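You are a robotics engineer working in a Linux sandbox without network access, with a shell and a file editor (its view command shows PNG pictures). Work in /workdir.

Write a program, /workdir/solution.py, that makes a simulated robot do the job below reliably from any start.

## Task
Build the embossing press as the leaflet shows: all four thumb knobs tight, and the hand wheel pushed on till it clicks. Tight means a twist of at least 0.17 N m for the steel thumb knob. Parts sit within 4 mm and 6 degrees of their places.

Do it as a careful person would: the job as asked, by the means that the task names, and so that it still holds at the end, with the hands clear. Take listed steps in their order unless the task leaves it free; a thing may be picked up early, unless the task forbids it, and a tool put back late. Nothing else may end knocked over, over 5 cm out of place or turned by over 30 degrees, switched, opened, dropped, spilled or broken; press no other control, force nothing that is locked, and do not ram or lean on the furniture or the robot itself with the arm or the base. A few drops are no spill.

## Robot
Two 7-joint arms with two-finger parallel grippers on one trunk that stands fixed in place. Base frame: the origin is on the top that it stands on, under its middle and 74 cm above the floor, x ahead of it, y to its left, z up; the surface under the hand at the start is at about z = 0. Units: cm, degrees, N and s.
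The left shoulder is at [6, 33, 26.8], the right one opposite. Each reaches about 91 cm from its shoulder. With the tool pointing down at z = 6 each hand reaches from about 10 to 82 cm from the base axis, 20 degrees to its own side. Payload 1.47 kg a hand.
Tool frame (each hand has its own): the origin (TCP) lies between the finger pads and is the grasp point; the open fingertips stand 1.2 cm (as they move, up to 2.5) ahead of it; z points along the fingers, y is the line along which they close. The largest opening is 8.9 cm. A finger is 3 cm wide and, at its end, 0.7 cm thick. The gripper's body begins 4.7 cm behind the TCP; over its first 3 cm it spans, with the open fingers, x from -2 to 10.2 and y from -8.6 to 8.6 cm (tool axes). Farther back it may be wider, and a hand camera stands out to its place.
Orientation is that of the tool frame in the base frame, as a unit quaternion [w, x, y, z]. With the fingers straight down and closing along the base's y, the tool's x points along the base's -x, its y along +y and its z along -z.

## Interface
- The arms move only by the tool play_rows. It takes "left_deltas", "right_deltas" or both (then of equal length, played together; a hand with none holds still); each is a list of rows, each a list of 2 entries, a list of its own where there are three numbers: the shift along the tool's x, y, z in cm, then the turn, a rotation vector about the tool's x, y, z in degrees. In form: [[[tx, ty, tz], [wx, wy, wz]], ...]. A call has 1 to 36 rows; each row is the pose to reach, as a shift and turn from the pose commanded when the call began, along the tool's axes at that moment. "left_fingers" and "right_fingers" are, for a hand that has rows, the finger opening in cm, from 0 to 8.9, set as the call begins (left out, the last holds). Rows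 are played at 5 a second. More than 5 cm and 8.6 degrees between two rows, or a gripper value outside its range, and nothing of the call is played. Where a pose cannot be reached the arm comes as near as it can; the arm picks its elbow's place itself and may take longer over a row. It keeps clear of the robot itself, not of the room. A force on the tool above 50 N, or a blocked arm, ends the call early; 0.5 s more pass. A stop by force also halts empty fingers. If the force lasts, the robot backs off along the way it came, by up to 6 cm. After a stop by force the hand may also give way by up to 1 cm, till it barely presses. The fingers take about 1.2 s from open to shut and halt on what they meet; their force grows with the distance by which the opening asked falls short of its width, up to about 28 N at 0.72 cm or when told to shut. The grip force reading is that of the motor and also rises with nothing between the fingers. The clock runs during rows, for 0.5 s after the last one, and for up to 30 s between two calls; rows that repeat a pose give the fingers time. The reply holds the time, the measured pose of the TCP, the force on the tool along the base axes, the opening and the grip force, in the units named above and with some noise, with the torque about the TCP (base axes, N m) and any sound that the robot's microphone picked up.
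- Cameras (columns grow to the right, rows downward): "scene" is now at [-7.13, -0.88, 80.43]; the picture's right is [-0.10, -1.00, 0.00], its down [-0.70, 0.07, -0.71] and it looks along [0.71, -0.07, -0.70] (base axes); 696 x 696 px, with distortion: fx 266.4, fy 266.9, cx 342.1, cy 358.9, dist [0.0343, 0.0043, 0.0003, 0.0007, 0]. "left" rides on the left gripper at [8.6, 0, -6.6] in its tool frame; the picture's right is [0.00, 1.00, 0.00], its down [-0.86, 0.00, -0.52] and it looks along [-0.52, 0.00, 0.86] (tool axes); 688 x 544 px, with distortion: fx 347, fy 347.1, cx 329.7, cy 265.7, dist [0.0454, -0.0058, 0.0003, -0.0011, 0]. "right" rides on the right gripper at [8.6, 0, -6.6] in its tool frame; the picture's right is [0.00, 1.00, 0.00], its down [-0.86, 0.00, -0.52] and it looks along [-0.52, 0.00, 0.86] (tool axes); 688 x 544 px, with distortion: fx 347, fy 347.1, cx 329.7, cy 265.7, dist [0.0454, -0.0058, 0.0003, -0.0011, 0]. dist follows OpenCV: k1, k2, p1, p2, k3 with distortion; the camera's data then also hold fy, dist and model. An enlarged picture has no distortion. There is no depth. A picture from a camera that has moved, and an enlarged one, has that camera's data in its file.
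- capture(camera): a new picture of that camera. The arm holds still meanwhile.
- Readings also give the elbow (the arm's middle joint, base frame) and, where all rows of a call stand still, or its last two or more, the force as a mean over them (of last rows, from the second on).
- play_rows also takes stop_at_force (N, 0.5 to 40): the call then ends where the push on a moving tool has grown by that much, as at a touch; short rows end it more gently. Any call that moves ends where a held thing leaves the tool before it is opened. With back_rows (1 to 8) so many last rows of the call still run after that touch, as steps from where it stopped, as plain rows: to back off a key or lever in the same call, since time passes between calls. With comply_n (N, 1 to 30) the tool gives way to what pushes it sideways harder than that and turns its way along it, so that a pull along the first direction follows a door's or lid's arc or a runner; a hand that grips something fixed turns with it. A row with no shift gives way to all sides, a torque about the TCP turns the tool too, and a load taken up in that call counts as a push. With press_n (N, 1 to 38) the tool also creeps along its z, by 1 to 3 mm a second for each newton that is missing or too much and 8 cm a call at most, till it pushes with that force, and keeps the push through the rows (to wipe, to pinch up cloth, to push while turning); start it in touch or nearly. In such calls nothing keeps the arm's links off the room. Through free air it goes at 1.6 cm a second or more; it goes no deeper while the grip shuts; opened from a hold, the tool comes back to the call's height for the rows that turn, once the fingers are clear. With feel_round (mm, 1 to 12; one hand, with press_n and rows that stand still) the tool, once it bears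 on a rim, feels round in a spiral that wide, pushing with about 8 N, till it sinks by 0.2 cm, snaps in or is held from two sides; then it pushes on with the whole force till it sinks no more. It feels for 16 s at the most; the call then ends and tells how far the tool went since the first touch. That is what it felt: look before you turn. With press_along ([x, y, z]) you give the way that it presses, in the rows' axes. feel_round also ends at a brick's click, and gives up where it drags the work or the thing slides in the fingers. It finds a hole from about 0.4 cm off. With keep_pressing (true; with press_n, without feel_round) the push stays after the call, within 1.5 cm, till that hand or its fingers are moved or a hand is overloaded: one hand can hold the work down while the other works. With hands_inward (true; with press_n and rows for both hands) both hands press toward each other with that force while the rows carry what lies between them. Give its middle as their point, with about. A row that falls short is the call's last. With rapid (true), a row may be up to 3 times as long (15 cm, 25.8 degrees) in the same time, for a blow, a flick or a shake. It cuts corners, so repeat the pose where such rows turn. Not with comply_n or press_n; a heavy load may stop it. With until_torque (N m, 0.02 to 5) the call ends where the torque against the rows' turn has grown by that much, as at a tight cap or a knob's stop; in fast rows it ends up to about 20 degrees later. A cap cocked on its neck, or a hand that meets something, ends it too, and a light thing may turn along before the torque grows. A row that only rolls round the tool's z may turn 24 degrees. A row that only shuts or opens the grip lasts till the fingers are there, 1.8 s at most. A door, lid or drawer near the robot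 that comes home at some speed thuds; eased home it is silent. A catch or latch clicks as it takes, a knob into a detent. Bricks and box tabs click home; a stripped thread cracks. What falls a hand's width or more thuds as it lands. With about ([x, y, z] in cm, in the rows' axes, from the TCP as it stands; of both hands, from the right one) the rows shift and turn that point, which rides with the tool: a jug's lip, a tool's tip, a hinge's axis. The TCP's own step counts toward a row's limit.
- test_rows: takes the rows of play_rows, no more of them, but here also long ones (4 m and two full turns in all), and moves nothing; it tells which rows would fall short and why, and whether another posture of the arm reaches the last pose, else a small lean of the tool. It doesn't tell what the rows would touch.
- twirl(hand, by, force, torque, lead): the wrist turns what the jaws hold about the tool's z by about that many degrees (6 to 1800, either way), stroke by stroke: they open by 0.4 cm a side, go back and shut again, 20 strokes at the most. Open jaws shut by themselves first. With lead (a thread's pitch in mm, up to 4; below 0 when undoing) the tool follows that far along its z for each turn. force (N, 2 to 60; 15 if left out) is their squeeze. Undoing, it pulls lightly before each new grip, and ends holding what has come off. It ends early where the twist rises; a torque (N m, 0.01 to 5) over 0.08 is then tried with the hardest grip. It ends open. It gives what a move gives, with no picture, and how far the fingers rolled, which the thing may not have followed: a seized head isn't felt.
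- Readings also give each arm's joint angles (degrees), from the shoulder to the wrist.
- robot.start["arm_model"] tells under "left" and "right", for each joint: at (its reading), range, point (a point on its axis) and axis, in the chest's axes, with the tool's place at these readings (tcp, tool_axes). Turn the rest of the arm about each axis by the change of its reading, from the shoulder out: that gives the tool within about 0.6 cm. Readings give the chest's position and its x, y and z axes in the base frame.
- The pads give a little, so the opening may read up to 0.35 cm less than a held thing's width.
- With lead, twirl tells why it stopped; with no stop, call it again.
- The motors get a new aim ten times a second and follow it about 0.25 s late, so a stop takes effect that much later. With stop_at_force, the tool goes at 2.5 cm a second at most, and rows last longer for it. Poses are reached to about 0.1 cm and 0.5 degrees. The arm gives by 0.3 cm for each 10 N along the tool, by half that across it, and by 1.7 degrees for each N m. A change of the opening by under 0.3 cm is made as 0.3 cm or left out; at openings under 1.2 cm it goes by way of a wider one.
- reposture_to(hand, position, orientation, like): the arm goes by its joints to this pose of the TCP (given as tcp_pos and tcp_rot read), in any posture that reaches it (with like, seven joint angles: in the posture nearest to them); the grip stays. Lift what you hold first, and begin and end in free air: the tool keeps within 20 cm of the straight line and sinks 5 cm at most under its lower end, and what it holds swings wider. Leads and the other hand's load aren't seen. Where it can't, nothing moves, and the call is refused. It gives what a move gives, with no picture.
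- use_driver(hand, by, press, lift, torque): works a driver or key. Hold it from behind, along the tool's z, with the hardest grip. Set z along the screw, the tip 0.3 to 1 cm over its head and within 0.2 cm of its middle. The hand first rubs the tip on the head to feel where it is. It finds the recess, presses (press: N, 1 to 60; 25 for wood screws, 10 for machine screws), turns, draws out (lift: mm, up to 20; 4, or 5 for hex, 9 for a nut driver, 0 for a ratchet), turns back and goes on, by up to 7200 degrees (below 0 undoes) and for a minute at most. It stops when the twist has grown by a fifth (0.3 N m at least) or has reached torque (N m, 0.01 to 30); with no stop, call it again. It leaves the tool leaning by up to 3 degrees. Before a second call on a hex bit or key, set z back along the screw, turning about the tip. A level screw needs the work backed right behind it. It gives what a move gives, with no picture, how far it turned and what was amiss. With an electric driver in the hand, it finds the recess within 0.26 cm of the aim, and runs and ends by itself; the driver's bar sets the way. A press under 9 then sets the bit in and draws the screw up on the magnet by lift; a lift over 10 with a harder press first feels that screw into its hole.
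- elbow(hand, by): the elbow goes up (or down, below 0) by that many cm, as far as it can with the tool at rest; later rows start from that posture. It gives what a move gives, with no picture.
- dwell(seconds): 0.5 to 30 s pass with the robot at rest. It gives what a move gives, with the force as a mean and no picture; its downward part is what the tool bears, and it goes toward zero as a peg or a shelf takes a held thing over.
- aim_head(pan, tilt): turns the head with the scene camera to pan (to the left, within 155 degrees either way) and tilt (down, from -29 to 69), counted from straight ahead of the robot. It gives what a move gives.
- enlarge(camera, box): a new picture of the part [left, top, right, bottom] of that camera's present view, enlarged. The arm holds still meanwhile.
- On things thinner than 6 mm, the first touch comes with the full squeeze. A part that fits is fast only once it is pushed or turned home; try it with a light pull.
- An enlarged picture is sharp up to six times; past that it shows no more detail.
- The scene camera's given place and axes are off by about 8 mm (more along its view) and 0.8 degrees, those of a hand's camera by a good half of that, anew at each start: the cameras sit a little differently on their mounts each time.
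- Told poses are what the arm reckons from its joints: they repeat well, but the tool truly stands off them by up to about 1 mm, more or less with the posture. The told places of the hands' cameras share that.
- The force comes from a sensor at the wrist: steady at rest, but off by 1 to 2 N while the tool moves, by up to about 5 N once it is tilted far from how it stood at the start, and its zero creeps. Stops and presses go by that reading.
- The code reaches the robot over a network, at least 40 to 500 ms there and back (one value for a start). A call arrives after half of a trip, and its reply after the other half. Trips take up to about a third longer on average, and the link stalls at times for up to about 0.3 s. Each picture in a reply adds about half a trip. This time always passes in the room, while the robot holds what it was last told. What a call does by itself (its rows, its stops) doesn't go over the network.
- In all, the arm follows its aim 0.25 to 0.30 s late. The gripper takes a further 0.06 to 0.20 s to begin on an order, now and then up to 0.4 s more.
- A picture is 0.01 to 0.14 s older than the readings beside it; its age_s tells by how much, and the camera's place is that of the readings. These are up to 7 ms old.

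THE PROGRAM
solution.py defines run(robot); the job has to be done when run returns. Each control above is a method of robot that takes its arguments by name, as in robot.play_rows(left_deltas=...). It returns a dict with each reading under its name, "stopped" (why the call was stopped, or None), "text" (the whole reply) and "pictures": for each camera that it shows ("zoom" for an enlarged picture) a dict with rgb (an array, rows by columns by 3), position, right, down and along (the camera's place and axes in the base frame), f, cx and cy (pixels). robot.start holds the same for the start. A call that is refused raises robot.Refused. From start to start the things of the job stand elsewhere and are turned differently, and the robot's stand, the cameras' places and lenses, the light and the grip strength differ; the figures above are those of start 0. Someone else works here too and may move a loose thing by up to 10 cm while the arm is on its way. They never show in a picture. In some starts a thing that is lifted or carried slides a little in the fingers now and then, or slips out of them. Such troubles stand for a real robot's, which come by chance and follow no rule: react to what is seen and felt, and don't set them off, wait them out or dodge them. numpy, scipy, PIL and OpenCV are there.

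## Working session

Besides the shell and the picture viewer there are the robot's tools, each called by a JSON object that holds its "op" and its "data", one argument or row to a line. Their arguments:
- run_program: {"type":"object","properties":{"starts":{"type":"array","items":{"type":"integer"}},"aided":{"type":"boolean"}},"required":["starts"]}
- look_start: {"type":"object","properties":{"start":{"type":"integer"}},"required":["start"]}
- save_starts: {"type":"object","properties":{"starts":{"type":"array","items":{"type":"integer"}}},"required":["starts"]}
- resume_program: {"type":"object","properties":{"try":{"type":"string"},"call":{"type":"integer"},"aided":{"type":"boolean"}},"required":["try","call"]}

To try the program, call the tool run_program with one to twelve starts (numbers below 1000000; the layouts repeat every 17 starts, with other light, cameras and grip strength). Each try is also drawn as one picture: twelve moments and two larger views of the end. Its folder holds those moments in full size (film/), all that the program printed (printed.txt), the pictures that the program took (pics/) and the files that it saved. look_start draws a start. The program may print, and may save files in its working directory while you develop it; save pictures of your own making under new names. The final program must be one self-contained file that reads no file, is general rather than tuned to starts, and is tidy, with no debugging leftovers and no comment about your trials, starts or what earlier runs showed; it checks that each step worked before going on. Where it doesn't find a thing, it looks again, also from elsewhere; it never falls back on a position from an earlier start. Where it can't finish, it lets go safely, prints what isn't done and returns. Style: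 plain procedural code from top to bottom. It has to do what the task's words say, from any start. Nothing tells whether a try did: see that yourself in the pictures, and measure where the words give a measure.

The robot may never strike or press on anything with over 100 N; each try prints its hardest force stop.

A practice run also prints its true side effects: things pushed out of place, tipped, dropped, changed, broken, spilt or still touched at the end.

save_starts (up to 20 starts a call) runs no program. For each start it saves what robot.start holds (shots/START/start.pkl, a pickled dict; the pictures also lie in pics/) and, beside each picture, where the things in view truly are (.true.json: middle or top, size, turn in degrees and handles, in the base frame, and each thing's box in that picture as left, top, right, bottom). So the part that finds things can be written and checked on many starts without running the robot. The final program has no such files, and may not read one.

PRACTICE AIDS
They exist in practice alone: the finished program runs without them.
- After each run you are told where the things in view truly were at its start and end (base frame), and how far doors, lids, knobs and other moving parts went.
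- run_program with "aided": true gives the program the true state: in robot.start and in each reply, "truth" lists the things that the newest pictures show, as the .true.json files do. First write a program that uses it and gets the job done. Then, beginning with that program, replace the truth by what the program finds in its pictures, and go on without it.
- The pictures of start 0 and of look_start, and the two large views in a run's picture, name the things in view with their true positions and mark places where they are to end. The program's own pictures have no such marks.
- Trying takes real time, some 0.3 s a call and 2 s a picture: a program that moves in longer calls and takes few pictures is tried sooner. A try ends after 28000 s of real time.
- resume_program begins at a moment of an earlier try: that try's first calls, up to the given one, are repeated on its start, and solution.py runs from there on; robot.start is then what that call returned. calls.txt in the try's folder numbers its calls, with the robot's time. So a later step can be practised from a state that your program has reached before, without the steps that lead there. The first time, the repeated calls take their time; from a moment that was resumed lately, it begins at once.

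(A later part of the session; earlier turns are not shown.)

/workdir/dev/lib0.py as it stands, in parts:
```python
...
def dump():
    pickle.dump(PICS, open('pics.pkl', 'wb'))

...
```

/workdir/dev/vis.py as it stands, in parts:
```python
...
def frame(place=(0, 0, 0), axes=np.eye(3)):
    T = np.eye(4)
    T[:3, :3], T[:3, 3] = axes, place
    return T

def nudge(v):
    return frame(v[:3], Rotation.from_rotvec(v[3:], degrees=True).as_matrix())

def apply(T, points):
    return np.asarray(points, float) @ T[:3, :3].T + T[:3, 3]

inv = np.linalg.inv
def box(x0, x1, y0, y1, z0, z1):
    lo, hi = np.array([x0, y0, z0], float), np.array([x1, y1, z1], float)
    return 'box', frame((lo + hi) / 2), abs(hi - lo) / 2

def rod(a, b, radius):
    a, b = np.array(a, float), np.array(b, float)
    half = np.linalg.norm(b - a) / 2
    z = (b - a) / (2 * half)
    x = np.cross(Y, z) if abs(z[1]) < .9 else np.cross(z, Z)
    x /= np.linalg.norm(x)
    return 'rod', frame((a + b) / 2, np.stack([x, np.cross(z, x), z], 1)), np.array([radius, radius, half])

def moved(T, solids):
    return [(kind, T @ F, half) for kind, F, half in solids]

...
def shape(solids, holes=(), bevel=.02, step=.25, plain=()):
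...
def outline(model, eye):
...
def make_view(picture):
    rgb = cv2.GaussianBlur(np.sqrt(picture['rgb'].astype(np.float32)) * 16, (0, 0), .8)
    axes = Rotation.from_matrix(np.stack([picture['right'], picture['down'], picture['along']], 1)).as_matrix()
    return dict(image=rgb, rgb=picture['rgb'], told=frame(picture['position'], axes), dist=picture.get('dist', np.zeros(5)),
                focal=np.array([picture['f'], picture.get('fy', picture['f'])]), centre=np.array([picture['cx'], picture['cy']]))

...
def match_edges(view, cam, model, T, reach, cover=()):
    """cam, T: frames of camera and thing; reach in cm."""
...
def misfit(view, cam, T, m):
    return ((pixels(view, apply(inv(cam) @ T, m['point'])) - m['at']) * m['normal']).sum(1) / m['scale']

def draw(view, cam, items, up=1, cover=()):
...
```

{"op": "run_program", "data": {
  "starts": [4,9,12,3],
  "aided": true
}}

```text
start 4: the program ran to its end; ended at 96 s after 70 calls; force stops 0; side effects: none; picture: runs/007_start4/film.png
truly, at the start (base frame, cm): lower bearing block middle [55.0, -26.5, 2.8], turned 90.0 degrees; tall bearing block middle [55.0, -32.5, 3.2], turned 90.0 degrees; pressure block middle [55.0, -38.5, 2.1], turned 90.0 degrees; feed table middle [57.0, -15.5, 3.7], turned 90.0 degrees; lower bearing block middle [55.0, 10.5, 2.8], turned 90.0 degrees; tall bearing block middle [55.0, 16.5, 3.2], turned 90.0 degrees; pressure block middle [55.0, 22.5, 2.1], turned 90.0 degrees; feed table middle [57.0, -0.5, 3.7], turned 90.0 degrees; steel roller middle [44.1, -35.2, 3.9], turned 180.0 degrees; rubber roller middle [37.1, -34.4, 3.9], turned 180.0 degrees; press bridge middle [36.0, 15.5, 3.2], turned 90.0 degrees; gear guard middle [55.0,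 -44.5, 5.5], turned 90.0 degrees; steel thumb knob middle [45.5, 8.5, 2.4], turned 90.0 degrees; steel thumb knob middle [45.5, 14.1, 2.4], turned 90.0 degrees; steel thumb knob middle [45.5, 19.7, 2.4], turned 90.0 degrees; steel thumb knob middle [45.5, 25.3, 2.4], turned 90.0 degrees
truly, at the end (base frame, cm): lower bearing block middle [55.0, -26.5, 2.8], turned 90.0 degrees; tall bearing block middle [55.0, -32.5, 3.2], turned 90.0 degrees; pressure block middle [55.0, -38.5, 2.1], turned 90.0 degrees; feed table middle [57.0, -15.5, 3.7], turned 90.0 degrees; lower bearing block middle [55.0, 10.5, 2.8], turned 90.0 degrees; tall bearing block middle [55.0, 16.5, 3.2], turned 90.0 degrees; pressure block middle [55.0, 22.5, 2.1], turned 90.0 degrees; feed table middle [57.0, -0.5, 3.7], turned 90.0 degrees; steel roller middle [44.1, -35.2, 3.9], turned 180.0 degrees; rubber roller middle [37.1, -34.4, 3.9], turned 180.0 degrees; press bridge middle [36.0, 15.5, 3.2], turned 90.0 degrees; gear guard middle [55.0, -44.5, 5.5], turned 90.0 degrees; steel thumb knob middle [45.5, 8.5, 2.4], turned 90.0 degrees; steel thumb knob middle [45.5, 14.1, 2.4], turned 90.0 degrees; steel thumb knob middle [45.5, 19.7, 2.4], turned 90.0 degrees; steel thumb knob middle [45.5, 25.3, 2.4], turned 90.0 degrees
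8, -3.6, 63.3, 14.3, 94.5, 36.2] [23.4, 18.79, 46.29] [-0.1, 0.1, -0.9]
left 8 [ 0.01  0.   -0.06] [61.1, -1.5, -0.6, 124.7, -23.3, 49.0, 74.3] [8.21, 29.1, 56.19] [0.0, 0.0, 0.4]
left 9 [0.03 0.08 0.06] [52.2, 14.4, -4.4, 105.7, 1.3, 60.0, 47.4] [13.89, 23.49, 53.87] [0.0, -0.5, -0.3]
  step 0.05 [41.68, -6.96, 18.66] [-0.001, 1.0, 0.001, 0.0]
  step 0.05 [41.67, -6.95, 18.66] [-0.001, 1.0, 0.001, 0.0]
  step -0.05 [41.67, -6.95, 18.66] [-0.001, 1.0, 0.001, 0.0]
  step -0.05 [41.59, -6.82, 18.74] [-0.001, 1.0, 0.001, 0.0]
  step 0.02 [41.6, -6.83, 18.74] [-0.001, 1.0, 0.001, 0.0]
  step 0.02 [41.71, -6.96, 18.74] [-0.001, 1.0, 0.001, 0.0]
left 0 [-0.02  0.02 -0.09] [31.5, 15.0, -13.8, 113.9, 4.5, 51.7, 15.5] [17.29, 27.51, 53.79]
left 1 [-0.08  0.02 -0.1 ] [34.0, -1.4, -12.1, 134.3, 0.2, 47.0, 21.9] [10.29, 31.38, 56.21]
right 0 [-0.1   0.01 -0.18] [38.9, -5.1, -2.5, 123.1, -0.5, 62.0, 36.7] [8.21, -31.5, 56.5] [-0.1, -0.1, -0.3]
right 1 [ 0.07 -0.09  0.01] [33.8, -5.1, 2.3, 122.7, 0.2, 62.5, 125.9] [8.09, -31.41, 56.5] [-0.2, 0.0, -0.2]
right 2 [0.   0.03 0.01] [35.9, -5.2, 0.3, 122.9, 0.2, 62.2, 36.0] [8.11, -31.51, 56.51] [-0.2, -0.1, -0.1]
right 3 [0.   0.06 0.  ] [38.1, -5.0, -1.9, 122.7, 0.0, 62.4, -53.3] [8.19, -31.49, 56.51] [0.0, -0.1, 0.0]
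right 4 [0.   0.   0.02] [32.5, -7.4, 3.5, 112.0, 0.4, 75.4, 35.6] [7.0, -32.0, 56.5] [-0.1, -0.2, -0.2]
right 5 [-0.01 -0.11 -0.04] [29.3, -17.8, -13.4, 142.0, 25.7, 51.0, 0.9] [2.99, -36.09, 56.29] [0.1, 0.3, -0.1]
right 6 [-0.1   0.05  0.06] [42.7, 22.0, 11.0, 91.2, -18.7, 88.2, 57.6] [16.89, -21.61, 52.1] [0.1, -0.3, 0.1]
right 7 [ 0.06  0.   -0.03] [20.9, 20.9, 7.6, 90.8, 6.6, 86.1, 26.9] [19.99, -26.88, 52.28] [0.2, 0.3, 0.0]
right 8 [-0.01  0.02  0.05] [30.2, -25.5, 17.8, 147.7, -10.3, 43.4, 54.2] [-1.8, -35.7, 55.41] [-0.5, -0.4, -0.2]
right 9 [-0.03 -0.05 -0.05] [28.0, -2.6, 8.1, 127.0, 0.6, 55.7, 35.8] [9.12, -30.49, 56.31] [-0.1, -0.1, 0.0]
  step 0.05 [41.68, -6.93, 18.67] [-0.001, 1.0, -0.001, -0.001]
  step 0.05 [41.68, -6.93, 18.54] [-0.001, 1.0, -0.001, -0.001]
  step -0.05 [41.68, -6.94, 18.66] [-0.001, 1.0, -0.001, -0.001]
  step -0.05 [41.55, -6.93, 18.65] [-0.001, 1.0, -0.001, -0.001]
  step 0.02 [41.56, -6.94, 18.65] [-0.001, 1.0, -0.001, -0.001]
  step 0.02 [41.56, -6.94, 18.65] [-0.001, 1.0, -0.001, -0.001]
right 0 [0.14 0.04 0.04] [8.9, 10.2, -8.6, 119.7, 2.1, 50.3, -0.8] [16.3, -32.22, 54.71]
right 1 [ 0.    0.02 -0.02] [5.7, -6.6, -11.4, 139.7, -1.8, 46.9, -4.7] [7.78, -33.91, 56.51]

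start 9: the program ran to its end; ended at 114 s after 70 calls; force stops 0; side effects: none; picture: runs/007_start9/film.png
truly, at the start (base frame, cm): lower bearing block middle [55.0, -6.5, 2.8], turned 90.0 degrees; tall bearing block middle [55.0, -12.5, 3.2], turned 90.0 degrees; pressure block middle [55.0, -18.5, 2.1], turned 90.0 degrees; feed table middle [57.0, 4.5, 3.7], turned 90.0 degrees; lower bearing block middle [55.0, 30.5, 2.8], turned 90.0 degrees; tall bearing block middle [55.0, 36.5, 3.2], turned 90.0 degrees; pressure block middle [55.0, 42.5, 2.1], turned 90.0 degrees; feed table middle [57.0, 19.5, 3.7], turned 90.0 degrees; steel roller middle [44.1, -15.2, 3.9], turned 180.0 degrees; rubber roller middle [37.1, -14.4, 3.9], turned 180.0 degrees; press bridge middle [36.0, 35.5, 3.2], turned 90.0 degrees; gear guard middle [55.0, -24.5, 5.5], turned 90.0 degrees; steel thumb knob middle [45.5, 28.5, 2.4], turned 90.0 degrees; steel thumb knob middle [45.5, 34.1, 2.4], turned 90.0 degrees; steel thumb knob middle [45.5, 39.7, 2.4], turned 90.0 degrees; steel thumb knob middle [45.5, 45.3, 2.4], turned 90.0 degrees
truly, at the end (base frame, cm): lower bearing block middle [55.0, -6.5, 2.8], turned 90.0 degrees; tall bearing block middle [55.0, -12.5, 3.2], turned 90.0 degrees; pressure block middle [55.0, -18.5, 2.1], turned 90.0 degrees; feed table middle [57.0, 4.5, 3.7], turned 90.0 degrees; lower bearing block middle [55.0, 30.5, 2.8], turned 90.0 degrees; tall bearing block middle [55.0, 36.5, 3.2], turned 90.0 degrees; pressure block middle [55.0, 42.5, 2.1], turned 90.0 degrees; feed table middle [57.0, 19.5, 3.7], turned 90.0 degrees; steel roller middle [44.1, -15.2, 3.9], turned 180.0 degrees; rubber roller middle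 [37.1, -14.4, 3.9], turned 180.0 degrees; press bridge middle [36.0, 35.5, 3.2], turned 90.0 degrees; gear guard middle [55.0, -24.5, 5.5], turned 90.0 degrees; steel thumb knob middle [45.5, 28.5, 2.4], turned 90.0 degrees; steel thumb knob middle [45.5, 34.1, 2.4], turned 90.0 degrees; steel thumb knob middle [45.5, 39.7, 2.4], turned 90.0 degrees; steel thumb knob middle [45.5, 45.3, 2.4], turned 90.0 degrees
[ 0.07  0.05 -0.09] [39.6, 17.0, -21.1, 97.2, 12.3, 86.6, 15.7] [17.41, 25.99, 53.41] [0.0, 0.9, -1.0]
left 8 [0.   0.02 0.11] [45.2, -34.7, -4.0, 155.0, -21.6, 46.3, 55.0] [-2.41, 42.0, 53.89] [-0.1, -0.7, 0.8]
left 9 [-0.04 -0.06 -0.14] [48.4, -9.3, -18.5, 133.9, -3.6, 55.0, 32.1] [7.39, 34.02, 56.5] [0.0, -0.1, 0.2]
  step 0.05 [41.55, 13.03, 18.57] [0.0, 1.0, -0.001, 0.001]
  step 0.05 [41.67, 12.93, 18.57] [0.0, 1.0, -0.001, 0.001]
  step -0.05 [41.63, 13.04, 18.56] [0.0, 1.0, 0.0, 0.001]
  step -0.05 [41.54, 13.02, 18.68] [0.0, 1.0, -0.001, 0.001]
  step 0.02 [41.54, 13.02, 18.67] [0.0, 1.0, -0.001, 0.001]
  step 0.02 [41.55, 13.03, 18.54] [0.0, 1.0, -0.001, 0.0]
left 0 [0.04 0.04 0.04] [31.6, 12.5, -37.3, 119.7, 9.7, 50.6, -11.2] [16.59, 30.21, 54.49]
left 1 [-0.05 -0.11  0.04] [32.5, -8.3, -37.8, 139.6, -6.9, 47.4, -0.3] [7.61, 35.81, 56.39]
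right 0 [ 0.1  -0.01 -0.09] [50.8, 22.1, 1.8, 88.3, -0.9, 69.5, 52.8] [15.9, -20.58, 52.01] [0.1, 0.2, -0.4]
right 1 [ 0.04 -0.06 -0.03] [60.0, 22.2, -9.4, 88.4, 3.6, 69.7, 140.0] [14.69, -19.72, 51.99] [-0.1, 0.0, -0.2]
right 2 [-0.01  0.02 -0.01] [49.4, 21.9, 3.6, 88.5, -1.6, 69.5, 53.4] [16.02, -20.8, 51.99] [0.0, 0.4, -0.3]
right 3 [ 0.01 -0.02 -0.01] [38.7, 22.9, 16.7, 88.0, -6.6, 70.3, -33.4] [17.6, -21.81, 51.78] [0.2, 0.1, 0.0]
right 4 [-0.02  0.03 -0.01] [48.0, 21.7, 5.8, 75.8, -2.2, 82.5, 53.5] [16.11, -20.99, 52.11] [0.1, 0.0, -0.1]
right 5 [ 0.04 -0.04  0.01] [36.5, 0.6, 4.5, 125.7, 29.3, 40.5, 20.7] [10.21, -29.4, 56.1] [0.3, 0.2, -0.4]
right 6 [-0.03 -4.95 -0.06] [55.2, 37.8, 2.2, 65.7, -6.9, 85.3, 58.3] [18.5, -14.71, 46.71] [0.4, 0.0, -0.2]
right 7 [-0.02 -0.02  0.12] [39.4, 54.8, 7.1, 36.3, 8.3, 103.6, 45.0] [26.39, -15.41, 39.4] [0.2, -0.4, -0.1]
right 8 [ 0.02  0.04 -0.11] [60.1, 8.7, 4.3, 112.3, -23.9, 52.4, 77.9] [10.39, -24.51, 54.99] [-0.1, 0.6, -0.4]
right 9 [-0.03 -0.04  0.05] [48.7, 23.5, 4.4, 92.8, -2.1, 63.8, 53.7] [16.59, -20.4, 51.61] [0.0, 0.2, -0.2]
  step 0.05 [41.58, 13.06, 18.74] [0.001, 1.0, 0.0, 0.001]
  step 0.05 [41.73, 12.97, 18.61] [0.001, 1.0, 0.0, 0.001]
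  step -0.05 [41.73, 12.98, 18.63] [0.001, 1.0, 0.0, 0.001]
  step -0.05 [41.57, 13.05, 18.73] [0.001, 1.0, 0.0, 0.001]
  step 0.02 [41.57, 13.05, 18.72] [0.001, 1.0, 0.0, 0.001]
  step 0.02 [41.57, 13.05, 18.72] [0.001, 1.0, 0.0, 0.001]
right 0 [ 0.05 -0.02 -0.09] [26.5, 17.1, -4.2, 110.4, 1.5, 52.5, 21.7] [18.41, -27.3, 53.3]
right 1 [-0.01 -0.02  0.02] [26.3, -1.1, -4.2, 133.7, -0.1, 47.8, 22.1] [10.3, -31.3, 56.2]

start 12: the program ran to its end; ended at 114 s after 70 calls; force stops 0; side effects: none; picture: runs/007_start12/film.png
truly, at the start (base frame, cm): lower bearing block middle [55.0, -6.5, 2.8], turned 90.0 degrees; tall bearing block middle [55.0, -12.5, 3.2], turned 90.0 degrees; pressure block middle [55.0, -18.5, 2.1], turned 90.0 degrees; feed table middle [57.0, 4.5, 3.7], turned 90.0 degrees; lower bearing block middle [55.0, 30.5, 2.8], turned 90.0 degrees; tall bearing block middle [55.0, 36.5, 3.2], turned 90.0 degrees; pressure block middle [55.0, 42.5, 2.1], turned 90.0 degrees; feed table middle [57.0, 19.5, 3.7], turned 90.0 degrees; steel roller middle [44.1, -15.2, 3.9], turned 180.0 degrees; rubber roller middle [37.1, -14.4, 3.9], turned 180.0 degrees; press bridge middle [36.0, 35.5, 3.2], turned 90.0 degrees; gear guard middle [55.0, -24.5, 5.5], turned 90.0 degrees; steel thumb knob middle [45.5, 28.5, 2.4], turned 90.0 degrees; steel thumb knob middle [45.5, 34.1, 2.4], turned 90.0 degrees; steel thumb knob middle [45.5, 39.7, 2.4], turned 90.0 degrees; steel thumb knob middle [45.5, 45.3, 2.4], turned 90.0 degrees
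truly, at the end (base frame, cm): lower bearing block middle [55.0, -6.5, 2.8], turned 90.0 degrees; tall bearing block middle [55.0, -12.5, 3.2], turned 90.0 degrees; pressure block middle [55.0, -18.5, 2.1], turned 90.0 degrees; feed table middle [57.0, 4.5, 3.7], turned 90.0 degrees; lower bearing block middle [55.0, 30.5, 2.8], turned 90.0 degrees; tall bearing block middle [55.0, 36.5, 3.2], turned 90.0 degrees; pressure block middle [55.0, 42.5, 2.1], turned 90.0 degrees; feed table middle [57.0, 19.5, 3.7], turned 90.0 degrees; steel roller middle [44.1, -15.2, 3.9], turned 180.0 degrees; rubber roller middle [37.1, -14.4, 3.9], turned 180.0 degrees; press bridge middle [36.0, 35.5, 3.2], turned 90.0 degrees; gear guard middle [55.0, -24.5, 5.5], turned 90.0 degrees; steel thumb knob middle [45.5, 28.5, 2.4], turned 90.0 degrees; steel thumb knob middle [45.5, 34.1, 2.4], turned 90.0 degrees; steel thumb knob middle [45.5, 39.7, 2.4], turned 90.0 degrees; steel thumb knob middle [45.5, 45.3, 2.4], turned 90.0 degrees
7, -20.6, 97.4, 12.0, 86.3, 15.7] [17.31, 26.09, 53.38] [0.1, -0.4, -0.8]
left 8 [-0.03  0.02  0.06] [44.7, -34.6, -3.4, 155.0, -21.3, 46.3, 55.0] [-2.5, 41.89, 53.91] [0.2, 0.4, 0.6]
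left 9 [ 0.05 -0.05 -0.05] [48.0, -9.3, -18.4, 133.7, -3.0, 55.1, 31.5] [7.41, 34.0, 56.51] [-0.1, 0.2, -0.1]
  step 0.05 [41.64, 13.05, 18.65] [0.003, 1.0, 0.0, -0.002]
  step 0.05 [41.73, 12.97, 18.64] [0.003, 1.0, 0.0, -0.002]
  step -0.05 [41.66, 12.98, 18.61] [0.003, 1.0, 0.0, -0.002]
  step -0.05 [41.65, 13.07, 18.73] [0.003, 1.0, 0.0, -0.002]
  step 0.02 [41.66, 13.06, 18.72] [0.003, 1.0, 0.0, -0.002]
  step 0.02 [41.65, 13.06, 18.72] [0.003, 1.0, 0.0, -0.002]
left 0 [ 0.02 -0.07 -0.06] [31.3, 12.5, -36.8, 119.8, 9.5, 50.4, -10.9] [16.59, 30.2, 54.5]
left 1 [ 0.01 -0.04  0.06] [32.1, -8.3, -37.5, 139.6, -6.8, 47.4, -0.5] [7.58, 35.79, 56.39]
right 0 [-0.13 -0.03 -0.12] [50.8, 21.7, 2.0, 89.0, -0.8, 69.3, 53.0] [15.83, -20.71, 52.09] [-0.2, 0.0, -0.4]
right 1 [ 0.07 -0.01  0.  ] [59.7, 22.3, -9.2, 88.2, 3.6, 69.8, 139.5] [14.71, -19.69, 51.89] [-0.1, -0.2, -0.3]
right 2 [0.02 0.   0.05] [49.4, 22.1, 3.7, 88.2, -1.7, 69.9, 53.8] [16.09, -20.7, 52.01] [0.1, -0.3, 0.0]
right 3 [-0.01  0.   -0.08] [38.8, 23.0, 16.8, 88.0, -7.1, 70.2, -33.2] [17.61, -21.7, 51.79] [0.1, 0.1, 0.0]
right 4 [ 0.05 -0.03  0.05] [47.7, 21.6, 5.9, 75.8, -1.9, 82.6, 53.3] [16.11, -21.11, 52.1] [0.2, 0.0, -0.5]
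right 5 [ 0.   -0.06  0.01] [36.4, 0.5, 4.6, 125.8, 29.0, 40.5, 21.1] [10.19, -29.42, 56.13] [-0.3, 0.5, 0.7]
right 6 [-0.05 -4.93 -0.03] [55.6, 37.7, 1.5, 65.9, -6.4, 85.1, 57.8] [18.4, -14.7, 46.81] [0.0, 0.0, -0.3]
right 7 [-0.05 -0.03  0.06] [39.8, 54.5, 6.2, 36.8, 8.5, 103.3, 44.9] [26.31, -15.3, 39.6] [0.1, 0.0, 0.5]
right 8 [-0.02  0.08  0.01] [61.0, 8.6, 3.3, 112.2, -23.4, 52.3, 77.6] [10.42, -24.52, 54.99] [0.2, 0.0, -0.1]
right 9 [ 0.01 -0.03  0.01] [49.4, 23.8, 3.5, 92.3, -1.6, 64.3, 53.5] [16.61, -20.21, 51.51] [-0.1, -0.2, 0.1]
  step 0.05 [41.74, 12.98, 18.59] [0.003, 1.0, -0.002, -0.002]
  step 0.05 [41.73, 12.99, 18.61] [0.003, 1.0, -0.002, -0.002]
  step -0.05 [41.73, 12.99, 18.61] [0.003, 1.0, -0.002, -0.002]
  step -0.05 [41.63, 13.07, 18.73] [0.003, 1.0, -0.002, -0.002]
  step 0.02 [41.62, 13.06, 18.71] [0.003, 1.0, -0.002, -0.002]
  step 0.02 [41.72, 12.98, 18.59] [0.003, 1.0, -0.002, -0.002]
right 0 [-0.01  0.09 -0.07] [27.3, 17.0, -4.9, 110.5, 2.0, 52.3, 21.5] [18.3, -27.2, 53.3]
right 1 [-0.01  0.    0.02] [27.0, -1.2, -5.1, 133.9, 0.1, 47.4, 21.9] [10.29, -31.3, 56.2]

start 3: the program ran to its end; ended at 114 s after 70 calls; force stops 0; side effects: none; picture: runs/007_start3/film.png
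truly, at the start (base frame, cm): lower bearing block middle [55.0, -16.5, 2.8], turned 90.0 degrees; tall bearing block middle [55.0, -22.5, 3.2], turned 90.0 degrees; pressure block middle [55.0, -28.5, 2.1], turned 90.0 degrees; feed table middle [57.0, -5.5, 3.7], turned 90.0 degrees; lower bearing block middle [55.0, 20.5, 2.8], turned 90.0 degrees; tall bearing block middle [55.0, 26.5, 3.2], turned 90.0 degrees; pressure block middle [55.0, 32.5, 2.1], turned 90.0 degrees; feed table middle [57.0, 9.5, 3.7], turned 90.0 degrees; steel roller middle [44.1, -25.2, 3.9], turned 180.0 degrees; rubber roller middle [37.1, -24.4, 3.9], turned 180.0 degrees; press bridge middle [36.0, 25.5, 3.2], turned 90.0 degrees; gear guard middle [55.0, -34.5, 5.5], turned 90.0 degrees; steel thumb knob middle [45.5, 18.5, 2.4], turned 90.0 degrees; steel thumb knob middle [45.5, 24.1, 2.4], turned 90.0 degrees; steel thumb knob middle [45.5, 29.7, 2.4], turned 90.0 degrees; steel thumb knob middle [45.5, 35.3, 2.4], turned 90.0 degrees
truly, at the end (base frame, cm): lower bearing block middle [55.0, -16.5, 2.8], turned 90.0 degrees; tall bearing block middle [55.0, -22.5, 3.2], turned 90.0 degrees; pressure block middle [55.0, -28.5, 2.1], turned 90.0 degrees; feed table middle [57.0, -5.5, 3.7], turned 90.0 degrees; lower bearing block middle [55.0, 20.5, 2.8], turned 90.0 degrees; tall bearing block middle [55.0, 26.5, 3.2], turned 90.0 degrees; pressure block middle [55.0, 32.5, 2.1], turned 90.0 degrees; feed table middle [57.0, 9.5, 3.7], turned 90.0 degrees; steel roller middle [44.1, -25.2, 3.9], turned 180.0 degrees; rubber roller middle [37.1, -24.4, 3.9], turned 180.0 degrees; press bridge middle [36.0, 25.5, 3.2], turned 90.0 degrees; gear guard middle [55.0, -34.5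, 5.5], turned 90.0 degrees; steel thumb knob middle [45.5, 18.5, 2.4], turned 90.0 degrees; steel thumb knob middle [45.5, 24.1, 2.4], turned 90.0 degrees; steel thumb knob middle [45.5, 29.7, 2.4], turned 90.0 degrees; steel thumb knob middle [45.5, 35.3, 2.4], turned 90.0 degrees
.06  0.03 -0.01] [33.6, 24.0, -3.8, 86.1, 11.3, 87.2, 27.8] [20.08, 24.09, 51.4] [0.1, -0.1, 0.2]
left 8 [ 0.03  0.02 -0.  ] [43.6, -18.1, 8.5, 142.0, -18.5, 44.7, 63.7] [2.4, 35.31, 56.29] [0.1, 0.2, -0.2]
left 9 [ 0.01  0.07 -0.01] [41.1, 1.5, -1.2, 122.3, 0.1, 56.1, 40.1] [10.58, 29.09, 56.0] [0.1, -0.3, 0.3]
  step 0.05 [41.66, 3.07, 18.65] [0.001, 1.0, 0.002, 0.001]
  step 0.05 [41.67, 3.08, 18.66] [0.001, 1.0, 0.002, 0.001]
  step -0.05 [41.67, 3.08, 18.66] [0.001, 1.0, 0.002, 0.001]
  step -0.05 [41.58, 3.06, 18.78] [0.001, 1.0, 0.002, 0.001]
  step 0.02 [41.59, 3.06, 18.78] [0.001, 1.0, 0.002, 0.001]
  step 0.02 [41.59, 3.06, 18.67] [0.001, 1.0, 0.002, 0.001]
left 0 [0.08 0.02 0.02] [21.6, 11.3, -14.6, 118.5, 3.4, 51.0, 5.2] [16.49, 30.3, 54.49]
left 1 [-0.01  0.03 -0.01] [22.5, -6.5, -13.8, 139.6, -2.0, 46.5, 9.7] [8.09, 33.52, 56.49]
right 0 [-0.13  0.   -0.13] [42.5, 7.3, 3.1, 108.5, -0.4, 64.5, 45.7] [12.4, -26.81, 55.21] [0.1, -0.1, -0.2]
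right 1 [ 0.01 -0.07  0.04] [45.8, 7.1, -0.6, 108.5, 0.1, 64.4, 135.4] [12.19, -26.72, 55.2] [0.1, 0.0, -0.2]
right 2 [-0.06  0.1  -0.04] [40.4, 7.2, 5.3, 108.5, -0.7, 64.2, 46.1] [12.39, -26.91, 55.21] [-0.1, 0.1, 0.2]
right 3 [ 0.01 -0.09  0.  ] [34.9, 7.1, 11.0, 108.7, -1.7, 64.3, -43.5] [12.59, -27.21, 55.19] [0.0, 0.0, -0.1]
right 4 [0.04 0.03 0.1 ] [37.8, 5.5, 8.1, 97.3, -0.9, 77.2, 46.1] [11.9, -27.48, 55.49] [0.0, 0.1, -0.2]
right 5 [-0.06 -0.07 -0.08] [31.9, -9.8, -2.1, 135.9, 30.4, 45.4, 9.6] [6.2, -33.09, 56.59] [0.8, -0.5, -1.5]
right 6 [ 0.12 -0.47  0.07] [51.3, 39.1, 8.8, 64.1, -17.4, 97.6, 60.0] [19.39, -14.91, 46.3] [-0.6, -0.3, 1.7]
right 7 [-0.06  0.1  -0.01] [27.1, 32.5, 12.1, 74.1, 5.6, 89.8, 37.2] [23.39, -22.9, 48.7] [0.1, 0.6, 1.3]
right 8 [ 0.    0.08 -0.05] [38.1, -8.0, 19.3, 131.7, -20.0, 46.6, 70.5] [5.6, -31.11, 56.52] [-0.3, -0.8, -1.0]
right 9 [-0.03 -0.04 -0.02] [32.9, 9.4, 13.0, 112.7, -2.1, 58.1, 46.9] [13.59, -26.7, 54.9] [-0.1, 0.0, 0.3]
  step 0.05 [41.67, 3.06, 18.7] [-0.002, 1.0, 0.0, -0.002]
  step 0.05 [41.68, 2.95, 18.57] [-0.002, 1.0, 0.0, -0.002]
  step -0.05 [41.64, 3.07, 18.68] [-0.002, 1.0, 0.0, -0.002]
  step -0.05 [41.65, 3.06, 18.68] [-0.002, 1.0, 0.0, -0.002]
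  step 0.02 [41.65, 3.06, 18.68] [-0.002, 1.0, 0.0, -0.002]
  step 0.02 [41.65, 3.06, 18.68] [-0.002, 1.0, 0.0, -0.002]
right 0 [-0.02 -0.02  0.1 ] [12.7, 11.7, -0.6, 117.6, 0.0, 50.8, 12.0] [16.83, -30.6, 54.39]
right 1 [-0.04  0.04 -0.1 ] [10.7, -6.1, -2.0, 139.5, -0.5, 46.6, 9.1] [8.12, -32.81, 56.51]
```

```bash
cd /workdir/dev; head -2 ../runs/007_start{9,12}/printed.txt; cat > m4.py <<'EOF'
from vis import *
from m1 import block,lower,tall,press,bridge,guard,knob
import pickle,re,sys
np.set_printoptions(precision=3,suppress=True,linewidth=200)
D0=dict(hx=7.4,y0=-12.2,y1=9.2,th=1.2,ph=9.5,pr=.37,px=2.6,py=7.75,qx=4.6,qy=2.8,qh=1.6,gx=1.6,gy=-11.0,tr=.3,qr=.4,gr=.3,bev=.03)
def base_model(D):
    s=[box(-D['hx'],D['hx'],D['y0'],D['y1'],-D['th'],0)]; holes=[]; plain=[]
    for a in (-1,1):
        for b in (-1,1):
            x,y=a*D['px'],b*D['py']
            s+=[rod((x,y,0),(x,y,D['ph']-1.7),D['pr']),rod((x,y,D['ph']-1.7),(x,y,D['ph']-.1),.4)]
            holes.append((x,y,D['ph'],D['tr']))
            x,y=a*D['qx'],b*D['qy']
            s+=[rod((x,y,0),(x,y,D['qh']-.25),D['qr'])]; holes.append((x,y,D['qh'],.25))
        x,y=a*D['gx'],D['gy']
        s+=[rod((x,y,0),(x,y,D['qh']-.2),D['gr'])]; holes.append((x,y,D['qh'],.17))
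    for a in (-1,1):
        plain+=[box(a*7.45,a*8.5,-3.5,.5,-1.2,-.3)]
    plain+=[box(-2,2,9.25,10.3,-1.2,-.3),box(-2,2,-13.3,-12.25,-1.2,-.3)]
    return shape(s,holes,bevel=D['bev'],plain=plain)
def gripper(w):
    tip=2.5-(5.5-np.sqrt(5.5**2-((w-1.8)/2)**2)); o=[]
    for s in (-1,1):
        o+=[box(-1.6,1.6,s*(w/2-.1),s*(w/2+.8),tip-4,tip+.1),box(-1.4,1.4,s*(w/2),s*(w/2+1.6),tip-7,tip-.7)]
    return o
MOUNT=frame((8.63,0,-6.62),Rotation.from_euler('xyz',[-31.15,0,90],degrees=True).as_matrix())
def solve(V,model,B,d,use_f=False):
    n=len(V); x=np.r_[d,np.zeros(4),np.zeros(3*n),0]
    def un(x):
        return [frame(x[10+3*i:13+3*i])@v['told']@nudge(x[:6]) for i,v in enumerate(V)],B@nudge(np.r_[x[6:9],0,0,x[9]])
    f0=[v['focal'].copy() for v in V]
    for reach in (.9,.6,.35,.2,.12,.1):
        C,T=un(x)
        ms=[match_edges(v,c,model,T,reach,moved(v['told']@inv(MOUNT),gripper(8.9))) for v,c in zip(V,C)]
        def f(x):
            C,T=un(x)
            for v,g in zip(V,f0): v['focal']=g*(1+x[-1]*use_f)
            r=np.concatenate([misfit(v,c,T,m) for v,c,m in zip(V,C,ms)]); k=reach/4
            return np.r_[np.sign(r)*k*np.sqrt(np.log1p((r/k)**2))/.06,x[10:-1]/.04,x[:3]/.5,x[3:6]/.5,x[-1]]
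        s=least_squares(f,x); x=s.x
    C,T=un(x)
    r=np.concatenate([misfit(v,c,T,m) for v,c,m in zip(V,C,ms)])
    for v,g in zip(V,f0): v['focal']=g
    return x,T,C,np.median(abs(r))
if __name__=='__main__':
  model=base_model(D0); out={}
  for st,off in ((4,-10),(9,10),(12,10),(3,0)):
    P=pickle.load(open(f'/workdir/runs/007_start{st}/pics.pkl','rb'))
    VV={p[0]:make_view(p[2]) for p in P}
    for h in ('left','right'):
        for sel in (range(10),(0,1,3,4,9)):
            V=[VV[f'{h}_cal{k}'] for k in sel]
            x,T,C,res=solve(V,model,frame((41.6,3.1+off,2.7)),np.zeros(6))
            print(st,h,len(V),'d',x[:6],'base',T[:3,3],round(np.degrees(np.arctan2(T[1,0],T[0,0])),2),'res',res.round(3),'offs',x[10:-1].reshape(-1,3).std(0))
            if len(V)==10: out[st,h]=(x,T,C)
            o=[]
            for k,items in ((0,[(lower,(55,20.5 if h=='left' else -16.5)),(tall,(55,26.5 if h=='left' else -22.5))]),(1,[(knob,(45.5,24.1))] if h=='left' else [])):
                v=VV[f'{h}_part{k}']; cam=v['told']@nudge(x[:6])
                for mo,p in items:
                    T0=frame((p[0],p[1]+off,1.5)); y=np.zeros(4)
                    for reach in (.4,.2,.1):
                        m=match_edges(v,cam,mo,T0@nudge(np.r_[y[:3],0,0,y[3]]),reach)
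                        y=least_squares(lambda y:np.r_[misfit(v,cam,T0@nudge(np.r_[y[:3],0,0,y[3]]),m),(y[2]-T[2,3]+2.7)*5,y[3]*.01],y,loss='cauchy',f_scale=reach/3).x
                    o.append(y)
            print('      ',*o)
  pickle.dump(out,open('cal007.pkl','wb'))
EOF
time python3 m4.py
```

```text
==> ../runs/007_start9/printed.txt <==
left [30.4, -32.8, -14.1, 133.7, -15.7, 59.6, 22.8] 3.8 None
right [29.7, -32.6, -13.6, 133.6, -15.1, 59.8, 22.5] 8.2 None

==> ../runs/007_start12/printed.txt <==
left [30.0, -32.8, -13.8, 133.8, -15.4, 59.6, 22.7] 3.7 None
right [29.8, -32.5, -13.7, 133.5, -15.2, 60.0, 22.6] 8.0 None
4 left 10 d [ 0.295  0.116 -0.539  0.149  0.344 -0.864] base [41.596 -6.756  2.596] 0.15 res 0.028 offs [0.008 0.009 0.02 ]
       [-0.005  0.048 -0.275  0.025] [ 0.061  0.074 -0.106  0.188] [ 0.048  0.073 -0.104  1.45 ]
4 left 5 d [ 0.417 -0.185 -0.101  0.063 -0.093 -0.099] base [41.601 -6.754  2.089] -0.75 res 0.029 offs [0.013 0.008 0.029]
       [-0.087  0.055 -0.789 -0.82 ] [ 0.078  0.08  -0.612 -0.694] [ 0.019  0.074 -0.61   5.035]
4 right 10 d [ 0.445 -0.355 -0.273  0.331  0.008 -0.42 ] base [41.489 -6.812  2.607] 0.13 res 0.026 offs [0.009 0.009 0.015]
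       [-0.131  0.055 -0.257  0.104] [-0.038  0.01  -0.095  0.147]
4 right 5 d [ 0.487 -0.377 -0.226  0.332 -0.109 -0.184] base [41.487 -6.817  2.559] -0.15 res 0.026 offs [0.012 0.009 0.018]
       [-0.106  0.048 -0.308 -0.169] [-0.041  0.003 -0.144 -0.117]
9 left 10 d [-0.071 -0.183  0.014 -0.113 -0.52  -0.229] base [41.635 13.071  2.614] 0.2 res 0.028 offs [0.013 0.023 0.026]
       [ 0.1   -0.125 -0.234  0.212] [ 0.143 -0.107 -0.089  0.243] [ 0.178 -0.082 -0.086 -1.262]
9 left 5 d [-0.118 -0.144 -0.086 -0.145 -0.402 -0.305] base [41.635 13.069  2.731] 0.3 res 0.029 offs [0.013 0.012 0.036]
       [ 0.123 -0.116 -0.115  0.346] [ 0.155 -0.097  0.028  0.353] [ 0.195 -0.071  0.031 -1.037]
9 right 10 d [-0.396 -0.223  0.025  0.047  0.008 -0.393] base [41.456 13.158  2.564] 0.27 res 0.029 offs [0.011 0.014 0.025]
       [-0.219 -0.011 -0.33   0.225] [-0.093 -0.037 -0.137  0.4  ]
9 right 5 d [-0.366 -0.187 -0.106 -0.016 -0.122 -0.041] base [41.455 13.151  2.723] -0.12 res 0.029 offs [0.006 0.016 0.028]
       [-0.165 -0.004 -0.197 -0.187] [-0.068 -0.029  0.022  0.027]
12 left 10 d [ 0.    -0.037 -0.293  0.024  0.129 -0.26 ] base [41.6   13.086  2.567] 0.04 res 0.027 offs [0.013 0.024 0.018]
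       [-0.002 -0.102 -0.298 -0.131] [ 0.064 -0.071 -0.136  0.125] [ 0.085 -0.094 -0.133 -0.529]
12 left 5 d [ 0.018 -0.163 -0.114 -0.007  0.025  0.033] base [41.605 13.082  2.353] -0.29 res 0.029 offs [0.013 0.013 0.02 ]
       [-0.026 -0.088 -0.501 -0.417] [ 0.071 -0.058 -0.35  -0.195] [ 0.076 -0.083 -0.346 -2.191]
12 right 10 d [-0.026 -0.096 -0.232 -0.076  0.357 -0.535] base [41.579 13.202  2.56 ] 0.05 res 0.027 offs [0.012 0.013 0.015]
       [-0.042  0.031 -0.312  0.013] [ 0.037 -0.004 -0.141  0.066]
12 right 5 d [ 0.055 -0.194 -0.11  -0.113  0.061  0.012] base [41.575 13.203  2.406] -0.58 res 0.026 offs [0.009 0.016 0.017]
       [ 0.033  0.038 -0.463 -0.62 ] [ 0.044  0.003 -0.295 -0.566]
3 left 10 d [-0.191 -0.237 -0.455  0.166  0.39  -0.198] base [41.486  3.208  2.613] 0.06 res 0.029 offs [0.01  0.009 0.022]
       [-0.063 -0.052 -0.284  0.078] [ 0.027 -0.02  -0.089  0.139] [ 0.001  0.056 -0.087  0.025]
3 left 5 d [-0.138 -0.4   -0.259  0.1    0.192  0.161] base [41.49   3.218  2.368] -0.36 res 0.029 offs [0.007 0.007 0.02 ]
       [-0.092 -0.042 -0.521 -0.317] [ 0.041 -0.012 -0.334 -0.266] [-0.004  0.061 -0.332  2.716]
3 right 10 d [ 0.087  0.056  0.516 -0.624  0.464  0.166] base [41.496  3.221  2.594] -0.1 res 0.029 offs [0.049 0.041 0.023]
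       [-0.002  0.028 -0.285 -0.228] [ 0.058 -0.007 -0.108 -0.139]
3 right 5 d [ 0.094  0.243  0.182 -0.65   0.389  0.268] base [41.48   3.229  2.993] -0.26 res 0.031 offs [0.037 0.033 0.023]
       [ 0.018  0.04   0.107 -0.354] [ 0.07   0.007  0.29  -0.26 ]
real	1m0.651s
user	1m53.459s
sys	0m0.569s
```

```bash
cd /workdir/dev; cat > m5.py <<'EOF'
from m4 import *
from scipy.spatial import cKDTree
def fitdims(make,D,keys,obs,reaches=(.15,.1,.07,.06),free=(0,1,2),sig=.05):
    """obs: list of (view,cam,T,cover); each gets its own small shift."""
    D=dict(D); sh=np.zeros((len(obs),6))
    for reach in reaches:
        m0=make(D); mk=[make({**D,k:D[k]+1e-3}) for k in keys]
        rows=[];rs=[]
        for i,(v,cam,T,cover) in enumerate(obs):
            Ti=T@nudge(sh[i]); m=match_edges(v,cam,m0,Ti,reach,cover)
            if m is None or len(m['point'])<5: continue
            r=misfit(v,cam,Ti,m); J=np.zeros((len(r),len(keys)+6*len(obs))); eye=apply(inv(Ti),cam[:3,3])
            for j,mm in enumerate(mk):
                p,_=outline(mm,eye); dd,ii=cKDTree(p).query(m['point'])
                J[:,j]=np.where(dd<.005,(misfit(v,cam,Ti,{**m,'point':p[ii]})-r)/1e-3,0)
            for j in free:
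                J[:,len(keys)+6*i+j]=(misfit(v,cam,Ti@nudge(np.eye(6)[j]*1e-3),m)-r)/1e-3
            rows.append(J);rs.append(r)
        J=np.vstack(rows);r=np.concatenate(rs); x=np.zeros(J.shape[1])
        pr=np.r_[np.full(len(keys),1/.3),np.tile([1/sig]*3+[1/.3]*3,len(obs))]; x0=np.r_[np.zeros(len(keys)),sh.ravel()]
        for it in range(6):
            w=1/(1+((r+J@x)/(reach/3))**2)/.08**2
            x=np.linalg.solve(J.T@(J*w[:,None])+np.diag(pr**2),-J.T@(w*r)-pr**2*x0)
        for j,k in enumerate(keys): D[k]+=x[j]
        sh+=x[len(keys):].reshape(-1,6)
    print({k:round(float(D[k]),3) for k in keys},'res',np.median(abs(r+J@x)).round(4),'shift',sh.mean(0)[:3],sh.std(0)[:3])
    return D,sh
if __name__=='__main__':
    cal=pickle.load(open('cal007.pkl','rb')); obs=[]
    for st in (4,9,12,3):
        P=pickle.load(open(f'/workdir/runs/007_start{st}/pics.pkl','rb')); VV={p[0]:make_view(p[2]) for p in P}
        for h in ('left','right'):
            x,T,C=cal[st,h]
            for k in (0,1,3,5,7,8,9):
                v=VV[f'{h}_cal{k}']; obs.append((v,C[k],T,moved(v['told']@inv(MOUNT),gripper(8.9))))
    D,sh=fitdims(base_model,D0,[k for k in D0 if k!='bev'],obs)
    v,c,T,cov=obs[6]
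    a=draw(v,c,[(base_model(D),T@nudge(sh[6]))],3,cov)[:1000,250:1750]
    cv2.imwrite('/workdir/v/a.png',a[...,::-1])
    import m2
    obs=[(m2.V[n],m2.V[n]['cam'],frame((41.58,3.13,2.65)),()) for n in ('far_base','rnear_base','rnear_baseR','rnear_baseL')]
    D,sh=fitdims(base_model,D,[k for k in D0 if k!='bev'],obs)
EOF
time python3 m5.py
```

```text
{'hx': 7.422, 'y0': -12.196, 'y1': 9.112, 'th': 1.073, 'ph': 9.514, 'pr': 0.384, 'px': 2.578, 'py': 7.737, 'qx': 4.554, 'qy': 2.773, 'qh': 1.719, 'gx': 1.592, 'gy': -11.016, 'tr': 0.292, 'qr': 0.415, 'gr': 0.296} res 0.0182 shift [ 0.006  0.01  -0.008] [0.01  0.032 0.015]
{'hx': 7.482, 'y0': -12.251, 'y1': 9.185, 'th': 0.976, 'ph': 9.624, 'pr': 0.393, 'px': 2.589, 'py': 7.773, 'qx': 4.574, 'qy': 2.795, 'qh': 1.787, 'gx': 1.592, 'gy': -11.056, 'tr': 0.294, 'qr': 0.405, 'gr': 0.301} res 0.011 shift [-0.03  0.03 -0.01] [0.02 0.01 0.01]
real	0m23.833s
user	0m26.459s
sys	0m1.378s
```

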